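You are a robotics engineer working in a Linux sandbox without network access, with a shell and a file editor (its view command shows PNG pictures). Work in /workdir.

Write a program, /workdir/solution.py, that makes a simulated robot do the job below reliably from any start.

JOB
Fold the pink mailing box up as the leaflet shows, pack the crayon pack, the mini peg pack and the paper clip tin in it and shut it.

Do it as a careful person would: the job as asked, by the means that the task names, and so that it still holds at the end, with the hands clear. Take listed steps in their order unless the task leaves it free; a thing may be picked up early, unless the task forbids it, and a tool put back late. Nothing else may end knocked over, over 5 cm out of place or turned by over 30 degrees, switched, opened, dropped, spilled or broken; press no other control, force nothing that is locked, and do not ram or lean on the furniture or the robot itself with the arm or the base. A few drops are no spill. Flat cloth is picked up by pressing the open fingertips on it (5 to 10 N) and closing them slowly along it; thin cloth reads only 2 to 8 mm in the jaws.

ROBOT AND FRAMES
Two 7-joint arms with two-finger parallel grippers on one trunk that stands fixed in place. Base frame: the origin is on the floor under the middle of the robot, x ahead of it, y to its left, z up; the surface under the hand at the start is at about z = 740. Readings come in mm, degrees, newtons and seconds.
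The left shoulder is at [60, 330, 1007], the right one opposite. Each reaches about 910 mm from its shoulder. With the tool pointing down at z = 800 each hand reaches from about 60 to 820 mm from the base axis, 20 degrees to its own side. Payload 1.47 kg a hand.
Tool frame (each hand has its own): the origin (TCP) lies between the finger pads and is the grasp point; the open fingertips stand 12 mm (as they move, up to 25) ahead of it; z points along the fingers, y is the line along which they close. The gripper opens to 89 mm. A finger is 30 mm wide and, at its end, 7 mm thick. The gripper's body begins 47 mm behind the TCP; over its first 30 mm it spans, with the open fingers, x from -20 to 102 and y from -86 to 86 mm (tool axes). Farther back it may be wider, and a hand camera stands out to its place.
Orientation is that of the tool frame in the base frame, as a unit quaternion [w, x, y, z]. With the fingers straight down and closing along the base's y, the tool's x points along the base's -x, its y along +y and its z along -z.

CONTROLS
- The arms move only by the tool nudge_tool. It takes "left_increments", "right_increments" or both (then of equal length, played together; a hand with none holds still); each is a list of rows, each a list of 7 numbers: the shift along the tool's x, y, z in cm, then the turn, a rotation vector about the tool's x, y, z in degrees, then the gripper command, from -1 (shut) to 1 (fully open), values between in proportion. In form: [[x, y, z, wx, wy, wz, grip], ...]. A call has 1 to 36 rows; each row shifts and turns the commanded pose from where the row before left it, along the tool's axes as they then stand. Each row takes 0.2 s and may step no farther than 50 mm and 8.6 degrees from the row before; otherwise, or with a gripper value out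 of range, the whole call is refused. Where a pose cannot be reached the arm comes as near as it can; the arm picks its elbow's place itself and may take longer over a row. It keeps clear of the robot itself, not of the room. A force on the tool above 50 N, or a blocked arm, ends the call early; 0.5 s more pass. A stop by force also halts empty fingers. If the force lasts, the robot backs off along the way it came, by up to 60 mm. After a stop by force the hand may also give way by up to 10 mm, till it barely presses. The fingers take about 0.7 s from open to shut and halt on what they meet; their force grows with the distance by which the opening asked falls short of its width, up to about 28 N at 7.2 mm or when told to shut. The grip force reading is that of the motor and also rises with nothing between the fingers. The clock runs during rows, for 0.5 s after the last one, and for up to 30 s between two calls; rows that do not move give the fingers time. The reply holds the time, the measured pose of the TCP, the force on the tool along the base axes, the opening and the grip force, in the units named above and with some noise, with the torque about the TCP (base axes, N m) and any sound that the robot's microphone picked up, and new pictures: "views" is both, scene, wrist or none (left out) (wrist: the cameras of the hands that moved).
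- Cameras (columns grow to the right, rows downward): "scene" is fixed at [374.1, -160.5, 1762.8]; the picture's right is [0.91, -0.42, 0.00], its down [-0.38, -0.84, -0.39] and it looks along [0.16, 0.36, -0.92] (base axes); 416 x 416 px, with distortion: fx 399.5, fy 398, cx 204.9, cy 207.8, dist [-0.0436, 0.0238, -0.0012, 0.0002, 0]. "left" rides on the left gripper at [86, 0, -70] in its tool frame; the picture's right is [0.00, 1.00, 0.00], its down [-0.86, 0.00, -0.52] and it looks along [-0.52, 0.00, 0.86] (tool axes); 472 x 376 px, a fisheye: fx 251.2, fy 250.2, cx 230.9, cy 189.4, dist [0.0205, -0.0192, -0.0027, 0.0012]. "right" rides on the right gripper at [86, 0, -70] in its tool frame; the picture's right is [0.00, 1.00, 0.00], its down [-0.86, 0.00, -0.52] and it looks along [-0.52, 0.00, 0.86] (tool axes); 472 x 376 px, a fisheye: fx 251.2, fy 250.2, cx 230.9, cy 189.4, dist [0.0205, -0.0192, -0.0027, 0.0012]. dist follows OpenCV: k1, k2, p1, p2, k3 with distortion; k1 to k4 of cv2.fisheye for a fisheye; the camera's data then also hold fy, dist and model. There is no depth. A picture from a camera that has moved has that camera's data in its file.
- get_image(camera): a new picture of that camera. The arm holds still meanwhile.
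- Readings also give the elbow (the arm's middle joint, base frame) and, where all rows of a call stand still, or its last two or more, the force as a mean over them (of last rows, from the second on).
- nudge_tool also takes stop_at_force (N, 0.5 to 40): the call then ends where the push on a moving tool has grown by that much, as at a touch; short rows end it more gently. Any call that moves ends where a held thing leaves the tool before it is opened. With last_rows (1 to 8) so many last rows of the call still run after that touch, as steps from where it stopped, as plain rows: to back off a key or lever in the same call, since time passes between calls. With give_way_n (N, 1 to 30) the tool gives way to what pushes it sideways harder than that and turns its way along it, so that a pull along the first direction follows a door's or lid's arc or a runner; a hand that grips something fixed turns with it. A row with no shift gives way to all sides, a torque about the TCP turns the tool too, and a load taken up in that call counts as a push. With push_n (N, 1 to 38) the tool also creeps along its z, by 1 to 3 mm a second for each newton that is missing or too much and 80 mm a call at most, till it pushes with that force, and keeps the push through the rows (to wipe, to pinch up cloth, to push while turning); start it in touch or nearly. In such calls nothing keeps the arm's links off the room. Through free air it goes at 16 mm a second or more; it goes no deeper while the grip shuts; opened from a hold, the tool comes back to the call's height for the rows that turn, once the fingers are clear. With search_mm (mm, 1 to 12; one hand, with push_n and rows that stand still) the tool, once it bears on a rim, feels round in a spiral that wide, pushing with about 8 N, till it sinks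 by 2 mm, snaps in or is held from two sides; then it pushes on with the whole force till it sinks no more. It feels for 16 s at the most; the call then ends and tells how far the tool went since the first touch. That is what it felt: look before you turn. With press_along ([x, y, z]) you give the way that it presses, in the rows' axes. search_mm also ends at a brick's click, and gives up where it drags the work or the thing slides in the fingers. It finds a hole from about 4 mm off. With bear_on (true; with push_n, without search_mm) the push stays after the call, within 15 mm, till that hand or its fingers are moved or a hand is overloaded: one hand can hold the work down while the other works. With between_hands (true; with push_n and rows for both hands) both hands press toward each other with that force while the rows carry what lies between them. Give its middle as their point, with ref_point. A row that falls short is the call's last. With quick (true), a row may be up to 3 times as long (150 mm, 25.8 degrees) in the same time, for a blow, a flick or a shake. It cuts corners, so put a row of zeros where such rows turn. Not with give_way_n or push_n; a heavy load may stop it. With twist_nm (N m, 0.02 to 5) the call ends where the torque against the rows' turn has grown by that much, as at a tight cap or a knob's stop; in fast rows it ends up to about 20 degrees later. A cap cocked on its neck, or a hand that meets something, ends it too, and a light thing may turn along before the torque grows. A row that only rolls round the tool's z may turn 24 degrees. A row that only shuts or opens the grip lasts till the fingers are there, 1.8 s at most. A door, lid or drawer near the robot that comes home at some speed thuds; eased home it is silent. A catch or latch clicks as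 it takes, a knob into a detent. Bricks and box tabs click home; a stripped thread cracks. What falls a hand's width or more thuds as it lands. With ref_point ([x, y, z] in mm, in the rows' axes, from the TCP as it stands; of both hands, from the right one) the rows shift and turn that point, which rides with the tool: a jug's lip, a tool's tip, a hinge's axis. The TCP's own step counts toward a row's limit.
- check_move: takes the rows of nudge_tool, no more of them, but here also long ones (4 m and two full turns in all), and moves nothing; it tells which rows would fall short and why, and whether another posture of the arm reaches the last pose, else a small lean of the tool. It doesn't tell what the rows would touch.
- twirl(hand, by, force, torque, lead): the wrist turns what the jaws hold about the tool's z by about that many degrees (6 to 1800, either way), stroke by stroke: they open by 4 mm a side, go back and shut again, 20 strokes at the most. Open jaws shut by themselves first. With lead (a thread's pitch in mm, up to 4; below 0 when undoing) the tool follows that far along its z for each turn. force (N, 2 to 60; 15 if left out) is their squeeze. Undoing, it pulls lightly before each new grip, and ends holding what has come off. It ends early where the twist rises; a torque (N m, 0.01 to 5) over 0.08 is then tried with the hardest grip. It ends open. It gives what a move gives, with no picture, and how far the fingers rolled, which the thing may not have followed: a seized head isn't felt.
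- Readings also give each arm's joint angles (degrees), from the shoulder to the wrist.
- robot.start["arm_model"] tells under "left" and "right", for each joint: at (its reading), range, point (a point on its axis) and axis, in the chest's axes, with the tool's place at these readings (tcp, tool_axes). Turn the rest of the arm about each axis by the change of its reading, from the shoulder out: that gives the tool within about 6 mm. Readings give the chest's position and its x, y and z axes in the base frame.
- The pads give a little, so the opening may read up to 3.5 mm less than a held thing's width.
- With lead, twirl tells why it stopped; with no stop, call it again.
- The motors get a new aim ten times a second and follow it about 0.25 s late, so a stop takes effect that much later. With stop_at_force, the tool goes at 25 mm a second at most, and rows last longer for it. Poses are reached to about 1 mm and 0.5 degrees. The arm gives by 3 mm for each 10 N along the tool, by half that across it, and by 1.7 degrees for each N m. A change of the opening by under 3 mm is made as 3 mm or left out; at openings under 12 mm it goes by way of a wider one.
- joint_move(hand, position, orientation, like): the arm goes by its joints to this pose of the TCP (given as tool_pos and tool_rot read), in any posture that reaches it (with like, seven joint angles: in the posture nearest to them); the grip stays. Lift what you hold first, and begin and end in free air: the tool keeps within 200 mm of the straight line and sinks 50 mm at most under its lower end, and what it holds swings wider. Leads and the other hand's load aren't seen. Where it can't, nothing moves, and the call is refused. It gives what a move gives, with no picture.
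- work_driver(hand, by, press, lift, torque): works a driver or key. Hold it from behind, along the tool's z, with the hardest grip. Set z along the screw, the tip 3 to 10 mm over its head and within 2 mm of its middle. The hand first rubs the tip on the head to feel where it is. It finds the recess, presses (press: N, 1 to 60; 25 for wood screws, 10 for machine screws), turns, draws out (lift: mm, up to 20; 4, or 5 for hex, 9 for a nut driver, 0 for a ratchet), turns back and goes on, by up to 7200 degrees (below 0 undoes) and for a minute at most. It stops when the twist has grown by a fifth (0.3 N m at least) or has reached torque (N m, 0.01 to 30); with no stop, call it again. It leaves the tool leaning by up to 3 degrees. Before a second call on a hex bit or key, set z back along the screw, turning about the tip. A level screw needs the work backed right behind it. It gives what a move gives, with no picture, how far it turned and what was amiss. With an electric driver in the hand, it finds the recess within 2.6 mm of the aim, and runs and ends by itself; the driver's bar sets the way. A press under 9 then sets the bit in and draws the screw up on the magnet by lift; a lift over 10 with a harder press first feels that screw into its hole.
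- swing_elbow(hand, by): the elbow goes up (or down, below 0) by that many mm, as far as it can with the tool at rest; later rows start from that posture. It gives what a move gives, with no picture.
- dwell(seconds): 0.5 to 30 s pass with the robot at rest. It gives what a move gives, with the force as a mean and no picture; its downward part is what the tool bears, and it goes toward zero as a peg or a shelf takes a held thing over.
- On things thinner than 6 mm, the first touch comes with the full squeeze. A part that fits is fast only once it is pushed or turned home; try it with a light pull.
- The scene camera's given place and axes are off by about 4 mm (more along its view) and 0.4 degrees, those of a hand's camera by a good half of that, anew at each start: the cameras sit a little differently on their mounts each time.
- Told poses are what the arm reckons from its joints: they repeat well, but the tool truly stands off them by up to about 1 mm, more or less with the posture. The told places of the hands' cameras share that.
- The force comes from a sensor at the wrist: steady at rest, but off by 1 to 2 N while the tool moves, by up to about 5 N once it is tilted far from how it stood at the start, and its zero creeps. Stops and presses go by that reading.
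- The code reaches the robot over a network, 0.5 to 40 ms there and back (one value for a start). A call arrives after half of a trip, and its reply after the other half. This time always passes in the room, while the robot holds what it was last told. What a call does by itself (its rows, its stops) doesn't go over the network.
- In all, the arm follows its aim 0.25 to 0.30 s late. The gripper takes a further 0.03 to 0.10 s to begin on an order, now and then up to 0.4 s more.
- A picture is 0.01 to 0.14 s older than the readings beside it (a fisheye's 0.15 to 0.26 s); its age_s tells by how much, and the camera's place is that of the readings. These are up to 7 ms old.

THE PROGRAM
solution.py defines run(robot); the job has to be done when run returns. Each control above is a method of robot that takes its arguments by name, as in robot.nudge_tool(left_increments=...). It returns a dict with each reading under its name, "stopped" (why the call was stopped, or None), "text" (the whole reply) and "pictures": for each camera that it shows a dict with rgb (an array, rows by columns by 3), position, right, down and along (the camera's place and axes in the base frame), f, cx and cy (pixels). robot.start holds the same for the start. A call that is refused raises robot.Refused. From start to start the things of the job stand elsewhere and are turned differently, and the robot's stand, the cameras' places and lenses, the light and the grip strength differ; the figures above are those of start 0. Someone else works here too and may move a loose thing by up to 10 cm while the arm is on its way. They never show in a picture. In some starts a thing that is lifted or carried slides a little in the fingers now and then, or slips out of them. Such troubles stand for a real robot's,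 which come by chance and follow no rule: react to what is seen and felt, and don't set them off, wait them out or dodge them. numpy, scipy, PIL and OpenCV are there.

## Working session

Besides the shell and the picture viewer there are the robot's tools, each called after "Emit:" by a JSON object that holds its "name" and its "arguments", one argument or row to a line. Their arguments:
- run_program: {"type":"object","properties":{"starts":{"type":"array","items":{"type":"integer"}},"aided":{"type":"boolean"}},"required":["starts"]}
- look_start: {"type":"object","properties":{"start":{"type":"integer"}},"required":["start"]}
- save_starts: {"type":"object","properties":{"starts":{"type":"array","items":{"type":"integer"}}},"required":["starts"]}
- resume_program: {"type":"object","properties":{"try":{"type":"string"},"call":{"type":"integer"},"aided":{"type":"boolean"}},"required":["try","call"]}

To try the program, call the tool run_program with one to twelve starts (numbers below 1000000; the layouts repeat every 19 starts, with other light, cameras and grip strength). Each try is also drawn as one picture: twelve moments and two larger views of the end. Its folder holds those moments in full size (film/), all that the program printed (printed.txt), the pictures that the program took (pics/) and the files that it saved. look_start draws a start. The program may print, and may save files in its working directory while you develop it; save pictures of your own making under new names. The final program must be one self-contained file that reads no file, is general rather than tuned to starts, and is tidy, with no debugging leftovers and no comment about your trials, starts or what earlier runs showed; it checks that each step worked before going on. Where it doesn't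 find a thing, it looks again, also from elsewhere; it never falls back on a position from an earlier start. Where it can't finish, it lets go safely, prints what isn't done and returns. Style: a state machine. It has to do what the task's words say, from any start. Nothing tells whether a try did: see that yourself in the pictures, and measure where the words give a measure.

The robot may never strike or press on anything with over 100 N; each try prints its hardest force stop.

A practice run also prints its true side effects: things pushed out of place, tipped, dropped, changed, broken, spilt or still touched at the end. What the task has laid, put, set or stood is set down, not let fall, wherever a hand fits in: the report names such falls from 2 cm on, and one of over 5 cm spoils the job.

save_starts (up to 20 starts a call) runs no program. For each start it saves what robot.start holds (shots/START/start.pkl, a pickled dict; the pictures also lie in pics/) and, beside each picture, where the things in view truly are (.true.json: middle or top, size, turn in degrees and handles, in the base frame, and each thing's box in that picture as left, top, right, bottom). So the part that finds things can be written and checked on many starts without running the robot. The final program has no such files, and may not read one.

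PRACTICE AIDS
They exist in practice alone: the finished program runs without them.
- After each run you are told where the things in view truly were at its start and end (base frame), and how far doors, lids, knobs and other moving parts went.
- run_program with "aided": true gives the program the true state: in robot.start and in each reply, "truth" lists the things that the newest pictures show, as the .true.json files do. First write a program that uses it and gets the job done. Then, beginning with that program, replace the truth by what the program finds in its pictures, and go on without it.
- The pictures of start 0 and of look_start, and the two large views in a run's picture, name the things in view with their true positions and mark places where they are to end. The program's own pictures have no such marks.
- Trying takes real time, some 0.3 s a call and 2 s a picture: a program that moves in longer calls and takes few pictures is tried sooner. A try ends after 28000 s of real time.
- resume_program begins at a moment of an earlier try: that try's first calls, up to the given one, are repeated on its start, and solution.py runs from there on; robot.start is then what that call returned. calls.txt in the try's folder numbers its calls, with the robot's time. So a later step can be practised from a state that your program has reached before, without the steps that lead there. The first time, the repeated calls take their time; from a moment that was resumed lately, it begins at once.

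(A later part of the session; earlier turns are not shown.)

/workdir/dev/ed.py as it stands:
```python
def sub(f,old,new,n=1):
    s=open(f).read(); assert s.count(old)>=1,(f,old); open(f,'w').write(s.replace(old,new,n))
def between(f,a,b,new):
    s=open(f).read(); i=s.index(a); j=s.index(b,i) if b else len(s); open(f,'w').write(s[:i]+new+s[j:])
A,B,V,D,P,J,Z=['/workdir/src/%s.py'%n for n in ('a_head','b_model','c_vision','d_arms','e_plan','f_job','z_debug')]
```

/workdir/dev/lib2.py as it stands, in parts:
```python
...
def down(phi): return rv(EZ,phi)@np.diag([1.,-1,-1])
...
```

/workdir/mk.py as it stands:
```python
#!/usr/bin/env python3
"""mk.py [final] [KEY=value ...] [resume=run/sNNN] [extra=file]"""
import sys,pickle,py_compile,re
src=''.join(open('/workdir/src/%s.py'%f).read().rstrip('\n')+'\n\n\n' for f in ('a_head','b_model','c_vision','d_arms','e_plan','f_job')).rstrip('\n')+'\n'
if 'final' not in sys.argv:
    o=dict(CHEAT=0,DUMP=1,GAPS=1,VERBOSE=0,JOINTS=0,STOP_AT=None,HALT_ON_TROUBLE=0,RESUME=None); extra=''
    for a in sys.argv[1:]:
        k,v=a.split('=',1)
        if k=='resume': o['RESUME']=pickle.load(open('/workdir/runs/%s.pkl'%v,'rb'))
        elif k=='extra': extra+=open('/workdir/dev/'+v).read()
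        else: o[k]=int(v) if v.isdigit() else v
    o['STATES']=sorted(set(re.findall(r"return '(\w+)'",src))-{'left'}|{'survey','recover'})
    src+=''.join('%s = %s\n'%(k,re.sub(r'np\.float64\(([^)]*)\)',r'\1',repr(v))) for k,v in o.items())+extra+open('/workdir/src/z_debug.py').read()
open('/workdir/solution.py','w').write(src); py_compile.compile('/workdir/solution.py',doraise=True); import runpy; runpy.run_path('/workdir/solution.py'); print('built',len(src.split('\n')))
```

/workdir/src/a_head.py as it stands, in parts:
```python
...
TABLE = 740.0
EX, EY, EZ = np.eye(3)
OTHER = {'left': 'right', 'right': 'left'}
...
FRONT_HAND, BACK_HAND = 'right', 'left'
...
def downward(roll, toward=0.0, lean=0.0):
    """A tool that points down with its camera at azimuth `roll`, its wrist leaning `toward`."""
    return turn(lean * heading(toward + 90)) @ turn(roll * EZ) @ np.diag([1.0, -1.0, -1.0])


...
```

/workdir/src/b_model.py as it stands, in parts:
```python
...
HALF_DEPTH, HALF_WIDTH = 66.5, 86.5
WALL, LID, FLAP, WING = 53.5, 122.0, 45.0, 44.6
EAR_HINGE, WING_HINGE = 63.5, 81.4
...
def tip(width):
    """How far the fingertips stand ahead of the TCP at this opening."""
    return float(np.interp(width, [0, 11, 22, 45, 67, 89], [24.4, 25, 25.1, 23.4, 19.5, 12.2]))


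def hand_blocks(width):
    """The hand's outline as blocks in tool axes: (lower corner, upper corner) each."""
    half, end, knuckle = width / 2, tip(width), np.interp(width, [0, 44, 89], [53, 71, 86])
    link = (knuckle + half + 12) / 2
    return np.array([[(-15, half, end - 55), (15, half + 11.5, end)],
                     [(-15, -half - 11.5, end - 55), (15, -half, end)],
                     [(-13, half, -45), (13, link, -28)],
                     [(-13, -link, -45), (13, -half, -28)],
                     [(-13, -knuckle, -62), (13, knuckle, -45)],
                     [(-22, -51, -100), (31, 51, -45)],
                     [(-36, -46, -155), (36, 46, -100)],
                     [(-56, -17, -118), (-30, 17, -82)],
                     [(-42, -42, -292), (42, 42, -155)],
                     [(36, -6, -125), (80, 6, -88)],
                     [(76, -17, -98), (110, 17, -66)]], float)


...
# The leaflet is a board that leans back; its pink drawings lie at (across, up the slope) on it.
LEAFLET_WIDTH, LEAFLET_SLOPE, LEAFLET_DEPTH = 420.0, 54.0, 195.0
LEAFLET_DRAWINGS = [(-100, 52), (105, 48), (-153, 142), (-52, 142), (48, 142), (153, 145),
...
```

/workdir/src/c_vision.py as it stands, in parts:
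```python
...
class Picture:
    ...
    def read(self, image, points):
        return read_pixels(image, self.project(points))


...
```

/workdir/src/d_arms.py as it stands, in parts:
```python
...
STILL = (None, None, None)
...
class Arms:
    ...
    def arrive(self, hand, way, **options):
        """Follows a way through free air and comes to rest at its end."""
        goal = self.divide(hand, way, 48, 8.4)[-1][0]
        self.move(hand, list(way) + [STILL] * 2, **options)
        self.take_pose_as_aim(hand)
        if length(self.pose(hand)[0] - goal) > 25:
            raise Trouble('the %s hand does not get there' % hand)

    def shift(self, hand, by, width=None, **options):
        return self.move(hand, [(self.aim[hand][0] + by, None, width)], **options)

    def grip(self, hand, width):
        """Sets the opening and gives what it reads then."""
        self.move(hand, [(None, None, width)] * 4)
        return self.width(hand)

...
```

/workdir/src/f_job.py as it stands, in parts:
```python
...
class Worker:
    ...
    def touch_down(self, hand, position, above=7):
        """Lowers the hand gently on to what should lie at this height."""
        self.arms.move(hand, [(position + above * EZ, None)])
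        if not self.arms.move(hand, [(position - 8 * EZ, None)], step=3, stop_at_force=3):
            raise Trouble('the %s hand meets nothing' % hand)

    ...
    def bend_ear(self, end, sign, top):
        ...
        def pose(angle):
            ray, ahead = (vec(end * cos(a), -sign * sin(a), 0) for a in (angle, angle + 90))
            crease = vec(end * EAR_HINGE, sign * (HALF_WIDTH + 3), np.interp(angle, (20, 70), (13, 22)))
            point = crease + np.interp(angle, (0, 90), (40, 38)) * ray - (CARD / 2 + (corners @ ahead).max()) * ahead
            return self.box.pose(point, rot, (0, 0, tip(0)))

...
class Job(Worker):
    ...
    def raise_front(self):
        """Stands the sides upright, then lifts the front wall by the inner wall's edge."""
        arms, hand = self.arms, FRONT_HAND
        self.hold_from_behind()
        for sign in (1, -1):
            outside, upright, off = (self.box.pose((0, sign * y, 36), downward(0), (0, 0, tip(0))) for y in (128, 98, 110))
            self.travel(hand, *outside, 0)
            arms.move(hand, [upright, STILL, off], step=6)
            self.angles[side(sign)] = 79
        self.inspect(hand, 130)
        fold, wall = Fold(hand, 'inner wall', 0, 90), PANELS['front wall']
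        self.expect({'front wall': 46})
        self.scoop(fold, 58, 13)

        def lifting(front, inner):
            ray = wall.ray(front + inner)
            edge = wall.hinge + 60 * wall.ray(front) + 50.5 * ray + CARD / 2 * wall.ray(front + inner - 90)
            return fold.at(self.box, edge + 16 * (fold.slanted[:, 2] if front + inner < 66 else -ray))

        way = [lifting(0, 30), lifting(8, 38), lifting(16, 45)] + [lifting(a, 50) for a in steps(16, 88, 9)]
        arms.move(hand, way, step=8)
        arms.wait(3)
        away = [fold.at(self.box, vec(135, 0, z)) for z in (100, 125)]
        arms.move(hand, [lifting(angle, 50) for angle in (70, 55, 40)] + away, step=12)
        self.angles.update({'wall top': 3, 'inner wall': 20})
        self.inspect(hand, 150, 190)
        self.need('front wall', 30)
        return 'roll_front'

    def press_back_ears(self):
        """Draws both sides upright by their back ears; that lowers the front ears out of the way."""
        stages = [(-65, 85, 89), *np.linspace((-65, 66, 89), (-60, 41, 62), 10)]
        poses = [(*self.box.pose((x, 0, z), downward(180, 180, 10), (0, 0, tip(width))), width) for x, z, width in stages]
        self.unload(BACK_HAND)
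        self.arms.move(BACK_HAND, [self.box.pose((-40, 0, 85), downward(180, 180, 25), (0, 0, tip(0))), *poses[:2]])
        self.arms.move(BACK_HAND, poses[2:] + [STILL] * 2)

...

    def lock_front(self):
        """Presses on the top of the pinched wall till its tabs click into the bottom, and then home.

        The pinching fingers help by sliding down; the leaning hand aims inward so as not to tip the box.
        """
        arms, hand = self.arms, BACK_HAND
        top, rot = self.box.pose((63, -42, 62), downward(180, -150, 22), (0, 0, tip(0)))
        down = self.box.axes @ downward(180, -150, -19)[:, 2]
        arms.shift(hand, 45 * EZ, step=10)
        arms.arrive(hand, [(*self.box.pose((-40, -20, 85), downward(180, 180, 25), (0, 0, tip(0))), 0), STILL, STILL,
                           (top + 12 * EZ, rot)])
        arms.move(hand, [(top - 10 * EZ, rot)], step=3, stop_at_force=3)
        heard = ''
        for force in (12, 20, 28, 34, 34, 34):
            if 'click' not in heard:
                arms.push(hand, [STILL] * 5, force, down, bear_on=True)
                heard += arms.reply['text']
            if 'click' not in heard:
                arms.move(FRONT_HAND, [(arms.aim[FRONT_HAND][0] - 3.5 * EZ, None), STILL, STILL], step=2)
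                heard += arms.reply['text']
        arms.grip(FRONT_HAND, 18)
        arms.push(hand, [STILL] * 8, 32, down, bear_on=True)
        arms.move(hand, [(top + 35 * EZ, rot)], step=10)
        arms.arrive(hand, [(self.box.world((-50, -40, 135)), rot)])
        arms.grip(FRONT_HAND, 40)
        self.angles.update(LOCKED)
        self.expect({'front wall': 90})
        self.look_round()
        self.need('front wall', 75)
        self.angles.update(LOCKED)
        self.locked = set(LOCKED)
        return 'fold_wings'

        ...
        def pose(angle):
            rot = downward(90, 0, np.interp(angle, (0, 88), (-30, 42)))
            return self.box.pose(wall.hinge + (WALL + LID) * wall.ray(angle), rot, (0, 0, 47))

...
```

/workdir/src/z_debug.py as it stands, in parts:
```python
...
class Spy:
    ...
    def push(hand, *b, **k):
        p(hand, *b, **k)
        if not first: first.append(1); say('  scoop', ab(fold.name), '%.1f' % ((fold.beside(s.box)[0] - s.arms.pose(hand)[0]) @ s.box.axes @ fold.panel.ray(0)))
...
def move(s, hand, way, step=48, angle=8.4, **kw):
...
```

```bash
cd /workdir && python3 - <<'E'
exec(open('dev/ed.py').read())
between(J,"    def lock_front(self):","        arms.move(hand, [(top + 35 * EZ, rot)], step=10)",'''    def lock_front(self):
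        """Presses on the top of the pinched wall till its tabs click into the bottom, and then home.

        The pinching fingers help by sliding down. A hard press is aimed a little inward, since the
        leaning hand would else tip the box.
        """
        arms, hand, heard = self.arms, BACK_HAND, ''
        top, rot = self.box.pose((63, -42, 58), downward(180, -150, 22), (0, 0, tip(0)))
        inward = self.box.axes @ downward(180, -150, -19)[:, 2]
        arms.shift(hand, 45 * EZ, step=10)
        arms.arrive(hand, [(*self.box.pose((-40, -20, 85), downward(180, 180, 25), (0, 0, tip(0))), 0)])
        for direction, forces in ((-EZ, (12, 20, 28)), (inward, (24, 36, 36))):
            arms.arrive(hand, [(top + 28 * EZ, rot)], step=20)
            self.touch_down(hand, top, 12)
            for force in forces:
                if 'click' not in heard:
                    arms.push(hand, [STILL] * 5, force, direction, bear_on=True)
                    heard += arms.reply['text']
                if 'click' not in heard:
                    arms.move(FRONT_HAND, [(arms.aim[FRONT_HAND][0] - 3.5 * EZ, None), STILL, STILL], step=2)
                    heard += arms.reply['text']
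        arms.grip(FRONT_HAND, 18)
        for force in (16, 30):
            arms.push(hand, [STILL] * 5, force, inward, bear_on=True)
''')
sub(J,"        arms.move(hand, [(top + 35 * EZ, rot)], step=10)","        arms.move(hand, [(top + 40 * EZ, rot)], step=10)")
sub(J,"""            outside, upright, off = (self.box.pose((0, sign * y, 36), downward(0), (0, 0, tip(0))) for y in (128, 98, 110))
""","""            outside, upright, off = (self.box.pose((0, sign * y, 36), downward(0), SHUT_TIP) for y in (128, 98, 110))
""")
s=open(J).read(); s=s.replace('(0, 0, tip(0))','SHUT_TIP'); open(J,'w').write(s)
s=open(P).read(); s=s.replace('rot, (0, 0, tip(0)))','rot, SHUT_TIP)'); open(P,'w').write(s)
sub(B,"def hand_blocks(width):","SHUT_TIP = (0, 0, tip(0))\n\n\ndef hand_blocks(width):")
sub(J,"""        poses = [(*self.box.pose((x, 0, z), downward(180, 180, 10), (0, 0, tip(width))), width) for x, z, width in stages]
""","""        rot = downward(180, 180, 10)
        poses = [(*self.box.pose((x, 0, z), rot, (0, 0, tip(width))), width) for x, z, width in stages]
""")
sub(A,"EX, EY, EZ = np.eye(3)","EX, _, EZ = np.eye(3)")
sub(B,"WALL, LID, FLAP, WING = 53.5, 122.0, 45.0, 44.6","WALL, LID, FLAP = 53.5, 122.0, 45.0")
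sub(B,"LEAFLET_WIDTH, LEAFLET_SLOPE, LEAFLET_DEPTH = 420.0, 54.0, 195.0","LEAFLET_SLOPE, LEAFLET_DEPTH = 54.0, 195.0")
E
./mk.py VERBOSE=1 HALT_ON_TROUBLE=1 resume=081_start48/s196
```

```text
built 1939
```

Emit:
{"name": "resume_program", "arguments": {
  "try": "081_start48",
  "call": 196,
  "aided": true
}}

```text
start 48: the program ran to its end; ended at 816 s after 187 calls; force stops 0; side effects: none; picture: runs/088_start48/film.png
truly, at the start (base frame, mm): pink mailing box middle [453.0, -26.0, 741.0], turned -148.0 degrees; crayon pack middle [502.0, -369.0, 748.0], turned 1.0 degrees; pink mailing box inside top [454.0, -27.0, 743.0], turned -148.0 degrees; mini peg pack middle [571.0, 352.0, 748.0], turned 95.0 degrees; paper clip tin middle [641.0, -339.0, 748.0], turned 34.0 degrees; pink mailing box left front ear middle [501.0, 112.0, 741.0], turned to -0.0 degrees (shut 90.0, open 0.0); pink mailing box left side middle [549.0, 34.0, 741.0], turned to -0.0 degrees (shut 90.0, open 0.0); pink mailing box front wall middle [404.0, 53.0, 741.0], turned to -0.0 degrees (shut 90.0, open 0.0); pink mailing box wall top middle [388.0, 79.0, 741.0], turned to -0.0 degrees (shut 90.0, open 0.0); pink mailing box inner wall middle [373.0, 104.0, 741.0], turned to -0.0 degrees (shut 90.0, open 0.0); pink mailing box right lid wing middle [464.0, -236.0, 741.0], turned to 0.0 degrees (shut 90.0, open 0.0); pink mailing box left back ear middle [598.0, -45.0, 741.0], turned to 0.0 degrees (shut 90.0, open 0.0); pink mailing box right back ear middle [406.0, -164.0, 741.0], turned to 0.0 degrees (shut 90.0, open 0.0); box leaflet middle [779.0, 76.0, 873.0], turned -74.0 degrees; pink mailing box right front ear middle [308.0, -7.0, 741.0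], turned to -0.0 degrees (shut 90.0, open 0.0); pink mailing box back wall middle [502.0, -105.0, 741.0], turned to -0.0 degrees (shut 90.0, open 0.0)
truly, at the end (base frame, mm): pink mailing box middle [446.0, -55.0, 741.0], turned 0.0 degrees; pink mailing box wall top middle [447.0, -118.0, 794.0], turned to 92.1 degrees (shut 90.0, open 0.0); pink mailing box front wall middle [447.0, -122.0, 768.0], turned to 89.5 degrees (shut 90.0, open 0.0); pink mailing box inner wall middle [447.0, -115.0, 768.0], turned to 87.1 degrees (shut 90.0, open 0.0); pink mailing box lid flap middle [447.0, -110.0, 766.0], turned to 84.6 degrees (shut 90.0, open 0.0); pink mailing box right front ear middle [503.0, -118.0, 767.0], turned to 89.6 degrees (shut 90.0, open 0.0); pink mailing box lid middle [446.0, -48.0, 791.0], turned to 95.1 degrees (shut 90.0, open 0.0); pink mailing box left side middle [360.0, -55.0, 768.0], turned to 91.0 degrees (shut 90.0, open 0.0); pink mailing box right side middle [532.0, -55.0, 768.0], turned to 91.0 degrees (shut 90.0, open 0.0); pink mailing box right lid wing middle [527.0, -50.0, 772.0], turned to 92.8 degrees (shut 90.0, open 0.0); pink mailing box back wall middle [446.0, 13.0, 768.0], turned to 87.8 degrees (shut 90.0, open 0.0); pink mailing box right back ear middle [503.0, 9.0, 767.0], turned to 89.5 degrees (shut 90.0, open 0.0)
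truly, parts that move: pink mailing box left front ear turns from 90 (shut) to 0 (open) degrees: -0 at the start, -0 to -0 on the way, -0 at the end; pink mailing box left side turns from 90 (shut) to 0 (open) degrees: -0 at the start, -0 to 91.8 on the way, 91 at the end; pink mailing box front wall turns from 90 (shut) to 0 (open) degrees: -0 at the start, -0 to 90.6 on the way, 89.5 at the end; pink mailing box wall top turns from 90 (shut) to 0 (open) degrees: -0 at the start, -0 to 95 on the way, 92.1 at the end; pink mailing box inner wall turns from 90 (shut) to 0 (open) degrees: -0 at the start, -0 to 127.2 on the way, 87.1 at the end; pink mailing box right lid wing turns from 90 (shut) to 0 (open) degrees: 0 at the start, 0 to 159.5 on the way, 92.8 at the end; pink mailing box left back ear turns from 90 (shut) to 0 (open) degrees: 0 at the start, 0 to 90.4 on the way, 89.5 at the end; pink mailing box right back ear turns from 90 (shut) to 0 (open) degrees: 0 at the start, 0 to 90.2 on the way, 89.5 at the end
The box is folded, packed and shut.
383 END finish t=815 S+=91 S-=91 FE+=90 FE-=90 BE+=90 BE-=90 W+=93 W-=92 F=85 L=95 BW=88 FW=90 WT=92 IW=87
```

```bash
cd /workdir && sed -n '/== lock_front/,/== fold_wings/p' runs/088_start48/log.txt | sed -E 's/ +/ /g; s/S\+.*FW/FW/' | cut -c1-100 | tail -n +4 | head -24; sed -n '/== tuck_flap/,$p' runs/088_start48/log.txt | sed -E 's/ +/ /g; s/S\+.*W\+/W+/; s/ FW=.*//' | cut -c1-110 | tail -16 | head -12
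```

```text
199 l [ 54.9 -45.9 109.1] off 1 F [-0.5 -0.4 0. ] w 0.0 FW=90 WT=56 IW=122
200 l [ 55.1 -46.6 92.8] off 0 F [-0.3 -0.5 0. ] w 0.0 FW=90 WT=56 IW=122
201 l [ 55. -46.6 82.4] off 10 F [-0.8 -0.9 1. ] w 0.0 FW=90 WT=58 IW=122
202 l [ 55.7 -46.6 81.6] off 1 F [-3.5 -3.1 12.1] w 0.0 FW=90 WT=58 IW=121
203 r [65.8 38. 44.3] off 2 F [ 5.2 -2.9 7.7] w 9.2 FW=90 WT=59 IW=120
204 l [ 56.1 -46.4 81.3] off 1 F [-7.1 -5.7 20.7] w 0.0 FW=90 WT=60 IW=120
205 r [65.9 38.6 44.4] off 5 F [ 6.7 -5.4 14.1] w 9.2 FW=90 WT=60 IW=120
206 l [ 56.5 -45.8 81. ] off 1 F [-9.5 -7.7 28.9] w 0.0 FW=90 WT=61 IW=119
207 r [66.1 39.1 44.2] off 9 F [ 7.7 -5.8 21.1] w 9.2 FW=90 WT=63 IW=117
208 l [ 53.8 -47.7 92.2] off 17 F [-0.5 -0.4 0.2] w 0.0 FW=90 WT=64 IW=116
209 l [ 54.7 -46.2 92.7] off 1 F [-0.6 -0.3 0.2] w 0.0 FW=90 WT=64 IW=116
210 l [ 54.5 -45.4 81.9] off 9 F [-1.4 -1. 1.7] w 0.0 FW=90 WT=63 IW=116
211 l [ 54.7 -45.6 80.6] off 1 F [-2.8 -3. 25.5] w 0.0 FW=90 WT=64 IW=116
212 r [65.3 39.4 44.1] off 12 F [ 2.2 -1.3 6.9] w 9.2 FW=90 WT=64 IW=116
213 l [ 54.5 -46.2 80. ] off 1 F [-4.7 -4.1 40.9] w 0.0 FW=90 WT=66 IW=113
214 r [65.4 39.5 43.5] off 15 F [ 4.3 -5.1 15.2] w 9.2 FW=90 WT=69 IW=111
215 heard: click, click
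215 l [ 54. -45.7 77. ] off 3 F [-4.8 -3.8 41. ] w 0.0 FW=90 WT=95 IW=86
216 r [65.5 39.9 39.5] off 11 F [ 0.6 -0.1 1.1] w 18.4 FW=90 WT=95 IW=86
217 l [ 54.1 -45.3 77.4] off 1 F [-0.6 -0.5 18.8] w 0.0 FW=90 WT=95 IW=86
218 l [ 54.6 -45.7 77.1] off 1 F [-3.1 -2.1 33.2] w 0.0 FW=90 WT=95 IW=85
219 l [ 48.6 -50.5 97.2] off 25 F [-0.6 -0.3 0.1] w 0.0 FW=90 WT=93 IW=86
219 [22, 15, 28, 131, -10, 15, 148] reach 264 
220 l [-49.9 -40.5 135.6] off 1 F [-0.4 -0.5 0.2] w 0.0 FW=90 WT=93 IW=86
369 r [75.1 -0.8 81.6] off 2 F [2.7 0.2 0. ] w 40.0 W+=94 W-=93 F=101 L=61 BW=89
370 r [69.3 -0.8 81.8] off 2 F [ 2.5 1.1 -0.6] w 40.0 W+=94 W-=93 F=108 L=60 BW=88
371 l [-55.4 -0.3 63. ] off 2 F [-4.1 -2.2 7.6] w 71.2 W+=94 W-=93 F=110 L=72 BW=88
372 r [107.7 -0.6 85.9] off 1 F [-0.5 0.4 0.8] w 40.5 W+=94 W-=93 F=96 L=75 BW=88
372 == press_lid t=785 W+=94 W-=93 F=96 L=75 BW=88
373 l [-53.6 -0.5 51.9] off 2 F [-0.1 0.7 3.7] w 70.7 W+=93 W-=93 F=92 L=86 BW=87
374 l [-53.7 -1.4 44.5] off 2 F [ 0.7 -0.8 2.6] w 70.4 W+=93 W-=92 F=85 L=95 BW=88
376 l [-57.2 -0.9 55.8] off 1 F [-0.9 -0.4 0.5] w 70.0 W+=93 W-=92 F=85 L=95 BW=88
377 l [-77.5 -0.5 125.8] off 1 F [-0.4 -0.5 0.5] w 70.0 W+=93 W-=92 F=85 L=95 BW=88
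378 l [-390.1 -13.3 220.2] off 1 F [-0.4 -0.5 0.3] w 88.7 W+=93 W-=92 F=85 L=95 BW=88
379 r [ 60. -0.5 170.3] off 1 F [0. 0.5 0.5] w 88.4 W+=93 W-=92 F=85 L=95 BW=88
381 r [ 19.7 70. 170.3] off 0 F [-0.2 0.3 0.7] w 88.4 W+=93 W-=92 F=85 L=95 BW=88
```

```bash
cd /workdir && ls && ls src dev && wc -l src/* && cat mk.py
```

```text
__pycache__
dev
mk.py
pics
runs
shots
solution.py
src
start0
v
dev:
cam.py
clear.py
d1.py
e10.py
e11.py
e12.py
e13.py
e14.py
e15.py
e16.py
e17.py
e7.py
e8.py
e9.py
ed.py
fb.py
fold2.py
kin.py
lay.py
lg.sh
lib0.py
lib1.py
lib2.py
lid.py
lid2.py
lid3.py
lp.sh
ls.sh
mk.sh
mv.py
old
pp.py
pt.py
sh.py
t.py
td.py
td2.py
td3.py
te.py
te2.py
th.py
tl.py
tv.py
util.py
v1.py
v2.py
v3.py
vc.py
ve.py
vm.py
vo.py
vt.py
vt1.py
vt2.py
vt3.py
x1.py
x2.py
x20.py
x3.py
x4.py
x5.py
x6.py
x7.py
x8.py
x9.py

src:
a_head.py
b_model.py
c_vision.py
d_arms.py
e_plan.py
f_job.py
z_debug.py
  115 src/a_head.py
  200 src/b_model.py
  324 src/c_vision.py
  120 src/d_arms.py
  197 src/e_plan.py
  814 src/f_job.py
  157 src/z_debug.py
 1927 total
#!/usr/bin/env python3
"""mk.py [final] [KEY=value ...] [resume=run/sNNN] [extra=file]"""
import sys,pickle,py_compile,re
src=''.join(open('/workdir/src/%s.py'%f).read().rstrip('\n')+'\n\n\n' for f in ('a_head','b_model','c_vision','d_arms','e_plan','f_job')).rstrip('\n')+'\n'
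if 'final' not in sys.argv:
    o=dict(CHEAT=0,DUMP=1,GAPS=1,VERBOSE=0,JOINTS=0,STOP_AT=None,HALT_ON_TROUBLE=0,RESUME=None); extra=''
    for a in sys.argv[1:]:
        k,v=a.split('=',1)
        if k=='resume': o['RESUME']=pickle.load(open('/workdir/runs/%s.pkl'%v,'rb'))
        elif k=='extra': extra+=open('/workdir/dev/'+v).read()
        else: o[k]=int(v) if v.isdigit() else v
    o['STATES']=sorted(set(re.findall(r"return '(\w+)'",src))-{'left'}|{'survey','recover'})
    src+=''.join('%s = %s\n'%(k,re.sub(r'np\.float64\(([^)]*)\)',r'\1',repr(v))) for k,v in o.items())+extra+open('/workdir/src/z_debug.py').read()
open('/workdir/solution.py','w').write(src); py_compile.compile('/workdir/solution.py',doraise=True); import runpy; runpy.run_path('/workdir/solution.py'); print('built',len(src.split('\n')))
```

```bash
cd /workdir && cat src/f_job.py | head -520
```

```text
# ------------------------------------------------------------------------------ hands at the box

VIEWS = ((450, 300, 1100), (400, 140, 940), (580, 200, 1100), (330, 400, 1050))
OWN_ROLL = {FRONT_HAND: 0, BACK_HAND: 180}
FLOOR_LOW, FLOOR_HIGH = vec(-58, -76), vec(49, 76)
BOX_SEEN, THING_SEEN, LABEL_CLEAR = 0.12, 0.23, 0.36
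FLAT = 6.0
SLIDE = 19.0  # how far a carried thing is kept above all else, as it may slide down in the fingers


def nearer_hand(point):
    return 'left' if point[1] > 0 else 'right'


def view_pose(hand, view):
    return vec(*view) * (1, SIDE[hand], 1), downward(90 * SIDE[hand])


class Worker:
    """What is known of the table, and the looks and moves that the steps of the job are made of."""

    def __init__(self, robot):
        self.arms = Arms(robot)
        self.box = self.leaflet = self.edge = self.carried = None
        self.angles, self.unsure, self.locked, self.holds = {}, set(), set(), {}
        self.things = [Thing('crayon pack', (92, 44), (80, 30), teal, 4, (0, 180)),
                       Thing('mini peg pack', (62, 40), (53.5, 27), yellow, 51, (90, 270)),
                       Thing('paper clip tin', (48, 48), (41.5, 41.5), purple, -47, range(0, 360, 30))]

    def standing(self, without=None):
        """Points all over what stands on the table."""
        points = [self.leaflet.world(LEAFLET_BOARD)]
        points += [thing.frame.world(thing.top + (thing.floor + thing.raised) * EZ)
                   for thing in self.things if thing is not without]
        if without is not self.box:
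            points.append(face_points(self.box, self.angles))
        return np.vstack(points)

    def relief(self, margin, without=None):
        return Relief(self.standing(without), margin)

    def unload(self, hand, by=30):
        """Ends a hold; the arm springs back before the fingers leave the card."""
        if self.holds.pop(hand, None):
            self.arms.move(hand, [(self.arms.aim[hand][0] + by * EZ, None), STILL, STILL], step=10)
            self.arms.take_pose_as_aim(hand)

    def travel(self, hand, position, rot, width):
        """Takes the empty hand straight up, across above everything, and straight down to a pose."""
        self.unload(hand)
        if self.arms.wound_up(hand):
            self.arms.shift(hand, max(TABLE + 300 - self.arms.aim[hand][0][2], 0) * EZ)
            self.arms.unwind(hand, *view_pose(hand, VIEWS[0]))
        start, relief = self.arms.aim[hand], self.relief(20)
        poses = glide(hand, start, (position, rot))
        top = max([TABLE + 100] + [p[2] + relief.lift(hand_corners(p, r, width)) + 20 for p, r in poses])
        way = [(vec(p[0], p[1], max(p[2], top)), r, width) for p, r in poses]
        pause = [STILL] * max(2, 7 - len(way))
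        self.arms.arrive(hand, [way[0][:2]] + way[1:] + pause + [(position, rot)])

    def rest(self, hand):
        position = vec(430, 340 * SIDE[hand], TABLE + 220)
        if length(self.arms.aim[hand][0] - position) > 5:
            self.travel(hand, position, downward(70 * SIDE[hand]), 89)

    def overview(self, view=VIEWS[0]):
        """A picture by each hand from high over its side of the table."""
        for hand in (FRONT_HAND, BACK_HAND):
            pose = view_pose(hand, view)
            if self.box:
                self.travel(hand, *pose, 89)
            self.arms.unwind(hand, *pose)
            self.arms.arrive(hand, [(None, None, 89)])
        return [self.arms.look(hand) for hand in OTHER]

    def spot(self, pictures, thing, around=(550, 0), span=640):
        """Looks for a thing in these pictures; tells whether it is there.

        A fallen one may hide its label, and so may the glare on a tin; from close by, it is then
        known by its shape or its colour.
        """
        found = [find_label(picture, thing, around, span) for picture in pictures]
        if span < 200 and (thing.fallen or thing.round and found[0][0] < LABEL_CLEAR):
            found.append((find_disc if thing.round else find_patch)(pictures[0], thing, around, span))
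        score, frame = max(found, key=lambda each: each[0])
        seen = score > (LABEL_CLEAR if thing.fallen and span > 200 else THING_SEEN)
        if seen:
            thing.frame, thing.floor = frame, CARD * self.over_bottom(frame)
        return seen

    def look_down(self, hand, point):
        """A picture from straight above a point, where neither the box nor a thing's height misleads."""
        roll = azimuth(point - SHOULDER[hand])
        position, rot = point - 45 * heading(roll) + 115 * EZ, downward(roll, roll + 180, 25)
        self.rest(OTHER[hand])
        self.travel(hand, position + max(self.relief(10).lift(hand_corners(position, rot, 89)) + 15, 0) * EZ, rot, 89)
        return self.arms.look(hand)

    def search(self, thing):
        """Looks down on where a thing was last, and round that; tells whether it is there."""
        for offset in ((0, 0), (150, 0), (0, 150), (0, -150), (-150, 0)):
            point = np.clip(thing.frame.moved(*offset).origin, (330, -450, 0), (780, 450, TABLE))
            if self.spot([self.look_down(nearer_hand(point), point)], thing, point, 170):
                return True
        return False

    def over_bottom(self, frame):
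        return bool(self.box and (np.abs(self.box.local(frame.origin)[:2]) < (HALF_DEPTH, HALF_WIDTH)).all())

    def middle_of_edge(self, name):
        (rot, shift), panel = place_panels(self.box, self.angles)[name], PANELS[name]
        return rot @ (panel.hinge + panel.reach * panel.out) + shift

    def expect(self, angles):
        """Notes where these creases should come to rest; the next look finds out where they did."""
        self.angles.update(angles)
        self.unsure.update(angles)

    def measure(self, pictures, searches=(8, 4, 2), cameras=()):
        """Brings the box's place and its creases up to date."""
        box, angles = self.box, dict(self.angles)
        if self.unsure:
            steady = set(PANELS).difference(*map(family, self.unsure))
            box = fit_box(pictures, box, angles, steady, searches=searches)[0]
        for name in [name for name in PANELS if name in self.unsure]:
            angles[name] = crease_angle(pictures, box, angles, name, 110 if 'ear' in name or 'wing' in name else 92)
        free = sorted(set(angles) - self.locked)
        box, angles, share = fit_box(pictures, box, angles, PANELS, free, cameras, searches)
        if share < BOX_SEEN:
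            raise Trouble('the box is not where it was')
        self.box, self.angles, self.unsure = box, angles, set()

    def locate(self, headings):
        """Looks over the whole table for the box and for the things that are not yet packed."""
        pictures, missing, found = [], [thing for thing in self.things if not thing.packed], False
        for view in VIEWS:
            pictures += self.overview(view)
            box = None if found else find_box(pictures, self.angles, self.box.angle + np.array(headings))
            if box:
                self.box, found = box, True
                self.measure(pictures, (14, 7, 3))
            missing = [thing for thing in missing if not (self.spot(pictures, thing) or found and self.search(thing))]
            if found and not missing:
                return
        raise Trouble('the box or a thing to pack is not to be seen')

    def inspect(self, hand, x, z=150, searches=(8, 4, 2)):
        """Looks at the box from one of its ends."""
        self.travel(hand, *self.box.pose((x, 0, z), downward(OWN_ROLL[hand])), 89)
        self.measure([self.arms.look(each) for each in OTHER], searches)

    def circle(self, hand):
        """Pictures of the blank by one hand, from three sides."""
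        self.rest(OTHER[hand])
        way, pictures = (self.box.world(BLANK_MIDDLE / 2) - SHOULDER[hand]) * (1, 1, 0), []
        spot = SHOULDER[hand] + way * min(1, 590 / length(way))
        for swerve, height in ((-110, 130), (0, 240), (110, 130)):
            self.travel(hand, vec(*spot[:2], TABLE + height), downward(azimuth(way) + swerve), 89)
            pictures.append(self.arms.look(hand))
        return pictures

    def look_round(self):
        """With both hands free, looks at the folded box from its front and from one side."""
        self.rest(BACK_HAND)
        pictures = []
        for point, roll in (((60, 0, 170), 0), ((20, 70, 170), 90)):
            self.travel(FRONT_HAND, *self.box.pose(point, downward(roll)), 89)
            pictures.append(self.arms.look(FRONT_HAND))
        self.measure(pictures, (12, 6, 3))
        return pictures

    def need(self, name, least):
        if self.angles[name] < least:
            self.unsure.add(name)
            raise Trouble('the %s stands at %.0f degrees' % (name, self.angles[name]))

    def touch_down(self, hand, position, above=7):
        """Lowers the hand gently on to what should lie at this height."""
        self.arms.move(hand, [(position + above * EZ, None)])
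        if not self.arms.move(hand, [(position - 8 * EZ, None)], step=3, stop_at_force=3):
            raise Trouble('the %s hand meets nothing' % hand)

    def hold(self, hand, point, rot, force=30):
        """Bears down on the card with shut fingertips, and keeps doing so."""
        if self.holds.get(hand) != point:
            position, rot = pressing(self.box, point, rot)
            self.rest(OTHER[hand])
            self.travel(hand, position + 25 * EZ, rot, 0)
            self.touch_down(hand, position)
            for share in (0.5, 1):
                self.arms.push(hand, [STILL] * 4, share * force, -EZ, bear_on=True)
            self.holds[hand] = point
            if self.arms.force(hand)[2] < force / 2:
                raise Trouble('the %s hand slips off the card' % hand)

    def scoop(self, fold, top=52, force=10):
        """Presses a finger against a flat panel's edge, lifts it by that, and slips under it.

        The push may shift the card a little, and the hand that holds it goes along.
        """
        arms, hand, reach = self.arms, fold.hand, fold.panel.reach
        position, rot, width = fold.beside(self.box)
        self.travel(hand, position + 25 * EZ, rot, width)
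        self.touch_down(hand, position, 5)

        def ray(angle):
            return self.box.axes @ fold.panel.ray(angle)

        holder = arms.pose(OTHER[hand])[0]
        arms.push(hand, [(arms.aim[hand][0] - EZ, None)] + [STILL] * 6, 7, -ray(0))
        if (position - arms.pose(hand)[0]) @ ray(0) > 18:
            raise Trouble('the finger misses the edge of the %s' % fold.name)
        for first in np.arange(3) * top / 3:
            centre = arms.aim[hand][0] - reach * ray(first)
            arc = [(centre + reach * ray(angle), None) for angle in first + np.arange(1, 7) * top / 18]
            arms.push(hand, arc, force, -ray(first + top / 6))
        arms.arrive(hand, [(arms.aim[hand][0] + 20 * ray(top - 15), None)], step=10)
        self.box = self.box.moved(*(arms.pose(OTHER[hand])[0] - holder)[:2])
        arms.move(hand, [fold.beyond(self.box, 25), fold.beyond(self.box, 6)], step=10, angle=6)

    def bend(self, fold, top, seconds):
        """Folds a panel to `top`, keeps it there for a while and lets it spring back gently."""
        arms, hand, now = self.arms, fold.hand, self.angles.get(fold.name, 0)
        self.expect({fold.name: SPRING * top})
        if now < 20:
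            self.scoop(fold)
        else:
            self.travel(hand, *fold.beyond(self.box, max(now - 25, 6)))
        first, back = max(now - 25, 22), max(50, 0.45 * top)
        arms.move(hand, [fold.bending(self.box, angle) for angle in [first, *steps(first, top, 9)]], step=8)
        arms.wait(seconds)
        way = [fold.bending(self.box, angle) for angle in steps(top, back, 14)]
        arms.move(hand, way + [fold.bending(self.box, back, -12)], step=14)

    def bend_ear(self, end, sign, top):
        """Sweeps an ear in round its upright crease with the shut fingers."""
        hand = FRONT_HAND if end > 0 else BACK_HAND
        rot = downward(OWN_ROLL[hand], azimuth((end, sign)), 24)
        corners = np.array(list(product((-15, 15), (-6.2, 6.2), (0,)))) @ rot.T

        def pose(angle):
            ray, ahead = (vec(end * cos(a), -sign * sin(a), 0) for a in (angle, angle + 90))
            crease = vec(end * EAR_HINGE, sign * (HALF_WIDTH + 3), np.interp(angle, (20, 70), (13, 22)))
            point = crease + np.interp(angle, (0, 90), (40, 38)) * ray - (CARD / 2 + (corners @ ahead).max()) * ahead
            return self.box.pose(point, rot, SHUT_TIP)

        first = self.angles.get(ear(end, sign), 0) - 25
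        self.expect({ear(end, sign): SPRING * top})
        self.travel(hand, *pose(first), 0)
        self.arms.move(hand, [pose(angle) for angle in steps(first, top, 8)], step=10)
        self.arms.wait(5)
        self.arms.move(hand, [pose(angle) for angle in steps(top, 60, 12)], step=12)

    def close_look(self, hand, thing):
        """Finds a thing near where it is thought to be; gives how far off it was."""
        before = thing.frame
        picture = self.look_down(hand, before.origin) if thing.fallen else self.arms.look(hand)
        if not self.spot([picture], thing, before.origin, 170):
            raise Trouble('the %s is not where it was' % thing.name)
        turned = 0 if thing.round else wrap(thing.frame.angle - before.angle, 180)
        thing.frame = Frame(*thing.frame.origin[:2], before.angle + turned)
        return length(thing.frame.origin - before.origin) + abs(turned)

    def parking(self, thing, hand, blanks=()):
        return plan_parking(thing, hand, self.standing(thing), [face_points(frame, {}) for frame in blanks], self.edge)

    def berth(self, thing, angle=0.0):
        return Frame(*self.box.world((-3, thing.berth, 0))[:2], self.box.angle + angle)

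    def lies_still(self, hand, thing, position, rot, width):
        """Brings the hand over a thing and tells whether that is still where it was thought to be."""
        self.rest(OTHER[hand])
        self.travel(hand, position + 75 * EZ, rot, width)
        return thing.fallen or self.close_look(hand, thing) < 12

    def way_out(self, thing, hand):
        """The pull that takes a thing toward a better place, or topples it if it stands or leans."""
        inside, flat = self.over_bottom(thing.frame), thing.raised < FLAT
        if thing.wedged or flat and not inside and plan_grasp(thing, thing.frame, self.relief(5, thing)):
            return np.zeros(3)
        pull = (self.berth(thing) if inside else self.parking(thing, hand)).origin - thing.frame.origin
        if thing.raised > THING_HEIGHT + 2 and not thing.round:
            across = thing.frame.axes[:, 1]
            pull = np.copysign(35, across @ pull) * across
        return pull * min(length(pull) + 3, 110 if flat else 35) / (length(pull) + 0.1)

    def slide(self, thing):
        """With the fingertips on its top, slides a thing that cannot be gripped to a free spot.

        The touch tells whether it lies flat; one that stands or leans is pulled over.
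        """
        arms, before = self.arms, thing.frame.origin
        hand, (position, rot) = plan_pull(thing, self.relief(5, thing))
        if not self.lies_still(hand, thing, position, rot, 60):
            return
        position = position + thing.frame.origin - before
        arms.arrive(hand, [(position + 75 * EZ, rot, 0), STILL, STILL])
        self.touch_down(hand, position, 75 if thing.fallen else 7)
        if thing.fallen:
            thing.raised = max(arms.pose(hand)[0][2] - position[2], 0)
            thing.wedged = thing.tugged and thing.raised > FLAT
            thing.tugged = not thing.wedged
        pull = self.way_out(thing, hand)
        arms.push(hand, [STILL] * 4 + [(arms.aim[hand][0] + pull, None)], 7, -EZ, step=4)
        arms.arrive(hand, [(arms.aim[hand][0] + 75 * EZ, None), (None, None, 60), STILL], step=20)
        thing.frame = thing.frame.moved(*pull[:2])
        self.close_look(hand, thing)

    def pick_up(self, thing):
        """Grips a thing and gives the grasp; None if it had to be slid first, or has moved."""
        grasp = None
        if thing.raised < FLAT or thing.wedged:
            grasp = plan_grasp(thing, thing.frame, self.relief(5, thing))
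        if not grasp:
            self.slide(thing)
            return None
        if not self.lies_still(grasp.hand, thing, *grasp.pose(thing.frame, thing.floor), grasp.opening):
            return None
        position, rot = grasp.pose(thing.frame, thing.floor)
        self.arms.arrive(grasp.hand, [(position + 60 * EZ, rot)])
        self.carried = grasp
        if self.arms.move(grasp.hand, [(position, rot)], step=5, stop_at_force=5):
            raise Trouble('the fingers land on the %s' % thing.name)
        self.arms.grip(grasp.hand, grasp.width - 10)
        if not self.holding():
            raise Trouble('the %s is not in the fingers' % thing.name)
        return grasp

    def holding(self):
        return abs(self.arms.width(self.carried.hand) - self.carried.width + 1) < 4

    def carry(self, grasp, goal, height):
        """Carries the thing to `height` over `goal`, on a way that keeps it low, over the table and off the lid."""
        hand, thing, relief = grasp.hand, grasp.thing, self.relief(10, grasp.thing)
        start, end = grasp.pose(thing.frame, 12), grasp.pose(goal, 12)
        bottom = (thing.frame.world(thing.top - (THING_HEIGHT - 12) * EZ) - start[0]) @ start[1]
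        load = np.vstack([hand_corners(np.zeros(3), np.eye(3), grasp.width), bottom])
        options = []
        for xs, y in product(((), (0,), (-130,), (-250, 0), (-330, 0)), (170, -170)):
            poses = glide(hand, start, end, [self.box.world((x, y, start[0][2] - TABLE)) for x in xs], 15)
            places = np.array([position for position, _ in poses])
            lifts = maximum_filter1d([max(relief.lift(load @ rot.T + p) + SLIDE, 0) for p, rot in poses], 3)
            way = [(position + lift * EZ, rot) for (position, rot), lift in zip(poses, lifts)]
            over_lid = (np.abs(self.box.local(places)[:, :2] - (-170, 0)) < 125).all(1)
            astray = sum(min(ease(hand, *pose), self.edge.local(pose[0])[0] - 50) < -5 for pose in way)
            cost = np.mean(lifts + 20 + 150 * over_lid) * length(np.diff(places, axis=0)).sum() + 1e4 * astray
            options.append((cost, way))
        way = min(options, key=lambda option: option[0])[1]
        self.arms.arrive(hand, way + [grasp.pose(goal, height)], step=20, carrying=True)
        if not self.holding():
            raise Trouble('the %s has slipped out' % thing.name)

    def set_down(self, grasp, goal, floor):
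        """Lowers the thing on to `goal` till it lies there, however it sits in the fingers, and lets go."""
        arms, hand, thing = self.arms, grasp.hand, grasp.thing
        position, rot = grasp.pose(goal, floor)
        arms.arrive(hand, [(position + 22 * EZ, rot)], step=20, carrying=True)
        arms.move(hand, [(position - (grasp.spot[2] + 6) * EZ, rot)], step=3, stop_at_force=10 if thing.wedged else 3,
                  carrying=True)
        arms.grip(hand, grasp.width + 12)
        thing.frame, thing.floor, thing.tugged, thing.wedged = goal, floor, False, False
        arms.arrive(hand, [(position + 80 * EZ, rot)], step=20)
        self.close_look(hand, thing)
        self.carried = None

    def put_aside(self, thing, frames=()):
        """Moves a thing to a spot within easy reach that these frames of the blank leave free."""
        grasp = self.pick_up(thing)
        if grasp:
            goal = self.parking(thing, grasp.hand, frames)
            self.carry(grasp, goal, 25)
            self.set_down(grasp, goal, 0)

    def let_go(self):
        """Sets down what is carried, frees both hands and takes them up."""
        if self.carried:
            hand, thing = self.carried.hand, self.carried.thing
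            if self.holding():
                self.arms.shift(hand, (TABLE + 20 - self.arms.aim[hand][0][2]) * EZ, step=4, stop_at_force=3)
                self.arms.grip(hand, self.carried.width + 12)
            thing.frame = Frame(*self.arms.pose(hand)[0][:2], thing.frame.angle)
            thing.fallen, thing.raised, thing.tugged, thing.wedged = True, RIM - THING_HEIGHT, False, False
            self.carried = None
        for hand in sorted(OTHER, key=lambda each: each in self.holds):
            if hand not in self.holds and 1.5 < self.arms.width(hand) < 25:
                self.arms.grip(hand, 36)
            self.arms.shift(hand, max(TABLE + 110 - self.arms.aim[hand][0][2], 0) * EZ, step=10)
        self.holds.clear()


# -------------------------------------------------------------------------------- state machine

# The states that can be begun anew after a failure, in their order.
TASKS = {'survey': 'find the blank and the things', 'fold_first_side': 'fold the first side up',
         'drag_blank': 'bring the blank within reach',
         'fold_sides': 'fold the second side up', 'fold_front_ears': 'fold the front ears in',
         'fold_back_ears': 'fold the back ears in', 'raise_front': 'raise the front wall',
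         'roll_front': 'roll the front wall over and lock it', 'fold_wings': 'fold the wings and the flap',
         'raise_back': 'raise the back wall', 'pack': 'pack the things', 'lower_lid': 'shut the lid',
         'finish': 'take the hands away'}
TRIES, MOST_STATES = 6, 80
LOCKED = {side(1): 89, side(-1): 89, ear(1, 1): 90, ear(1, -1): 90, 'front wall': 90, 'wall top': 90, 'inner wall': 90}
# About where the creases spring back to when one of these tasks is broken off.
SPRUNG = {'roll_front': {'front wall': 52, 'wall top': 25, 'inner wall': 65},
          'pack': {'back wall': 33},
          'lower_lid': {'back wall': 60, 'lid': 45, 'flap': 52}}


class Job(Worker):
    """Each state is a method: it does one step, checks it, and names the state that follows."""

    task = 'survey'

    def survey(self):
        pictures = self.overview(VIEWS[0])
        for view in VIEWS[1:]:
            pictures += self.overview(view)
            high = [picture for picture in pictures if picture.eye[2] > 1100]
            (leaflet, seen), (edge, sharp), box = find_leaflet(high), find_table_edge(high), find_box(pictures, {})
            if box and seen > 0.05 and sharp > 0.2 and all(self.spot(pictures, thing) for thing in self.things):
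                self.box, self.leaflet, self.edge = box, leaflet, edge
                self.measure(pictures, searches=(14, 7, 3))
                return 'calibrate'
        raise Trouble('the blank, the leaflet or a thing to pack is not to be seen')

    def calibrate(self):
        """Learns how the cameras sit on the hands, from views of the blank with the wrists turned."""
        pictures = self.circle(FRONT_HAND) + self.circle(BACK_HAND)
        self.measure(pictures, (12, 6, 3, 2), list(self.arms.cameras.values()))
        return 'fold_first_side'

    def work_place(self):
        """Where the box is folded: with room for the fingers toward the table's edge and the leaflet."""
        nearest = max(self.edge.world((0, y, 0))[0] for y in (-250, 250)) + 160
        farthest = self.leaflet.world(LEAFLET_FOOTPRINT)[:, 0].min() - 185
        return Frame(max(min(460, farthest), nearest), -40, WORK_ANGLE)

    def fold_first_side(self):
        if max(self.angles.get(side(sign), 0) for sign in (1, -1)) > 65:
            return 'drag_blank'
        fold, (point, rot) = plan_first_side(self.box, self.relief(10, self.box), self.edge)
        holder = OTHER[fold.hand]
        self.rest(fold.hand)
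        self.travel(holder, *pressing(self.box, vec(*point) + 110 * EZ, rot), 89)
        self.measure([self.arms.look(hand) for hand in OTHER], searches=(12, 6, 3))
        self.hold(holder, point, rot)
        view = fold.hinge + 70 * fold.panel.out + 140 * EZ, downward(lean_and_roll(fold.steep)[1])
        self.travel(fold.hand, *self.box.pose(*view), 89)
        self.measure([self.arms.look(hand) for hand in OTHER])
        self.bend(fold, SIDE_BEND, 6)
        self.measure(self.circle(holder), (12, 6, 3))
        self.need(fold.name, 65)
        return 'drag_blank'

    def drag_blank(self):
        arms, goal = self.arms, self.work_place()
        sign = max((1, -1), key=lambda s: self.angles.get(side(s), 0))
        there = length(self.box.origin - goal.origin) < 12 and abs(wrap(self.box.angle - goal.angle)) < 5
        hand, roll, frames, count = plan_drag(self.box, goal, sign, self.leaflet, self.things, self.edge)
        for thing in self.things:
            gaps = [blank_distance(frame.local(thing.frame.world(thing.top))).min() for frame in frames]
            if gaps[-1] < 22 or (not there and min(gaps) < min(10, gaps[0] - 1)):
                self.put_aside(thing, frames)
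                return 'drag_blank'
        if there:
            return 'fold_sides'

        def pinch(frame, y=HALF_WIDTH, z=PINCH_HEIGHT):
            return frame.pose((0, sign * y, z), downward(roll), SHUT_TIP)

        self.rest(OTHER[hand])
        self.travel(hand, *pinch(self.box, 30, 130), 89)
        self.measure([arms.look(each) for each in OTHER])
        if self.angles[side(sign)] < 55:
            return 'fold_first_side'
        self.travel(hand, *pinch(self.box, HALF_WIDTH + 8), 50)
        arms.move(hand, [(*pinch(self.box), 0)])
        if not 1 < arms.grip(hand, 0) < 7:
            self.unsure.add(side(sign))
            raise Trouble('the side is not between the fingers')
        arms.arrive(hand, [pinch(frame) for frame in frames[1:count]], step=18, angle=5)
        arms.grip(hand, 44)
        self.box = frames[count - 1]
        self.locate(range(-30, 31, 3))
        return 'drag_blank'

    def fold_sides(self):
        for sign in (1, -1):
            if self.angles.get(side(sign), 0) < 72:
                self.hold(BACK_HAND, (-35, -25 * sign, CARD), downward(180, 180, 18))
                self.inspect(FRONT_HAND, 130)
                self.bend(Fold(FRONT_HAND, side(sign), 30, 0), SIDE_BEND, 6)
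                self.inspect(FRONT_HAND, 130)
                self.need(side(sign), 70)
        return 'fold_front_ears'

    def fold_ears(self, end):
        hand = FRONT_HAND if end > 0 else BACK_HAND
        self.hold(OTHER[hand], (-34 * end, 0, CARD), downward(OWN_ROLL[OTHER[hand]], 90 + 90 * end, 20))
        self.inspect(hand, 130 * end)
        for sign in (1, -1):
            if self.angles.get(ear(end, sign), 0) < 72:
                self.bend_ear(end, sign, EAR_BEND[end])
                self.inspect(hand, 130 * end)
                self.need(ear(end, sign), 70)

    def fold_front_ears(self):
        self.fold_ears(1)
        return 'fold_back_ears'

    def fold_back_ears(self):
        self.fold_ears(-1)
        return 'raise_front'

    def hold_from_behind(self):
        self.hold(BACK_HAND, (-34, 0, CARD), downward(180, 180, 25))
        self.inspect(FRONT_HAND, 130)

    def raise_front(self):
        """Stands the sides upright, then lifts the front wall by the inner wall's edge."""
```

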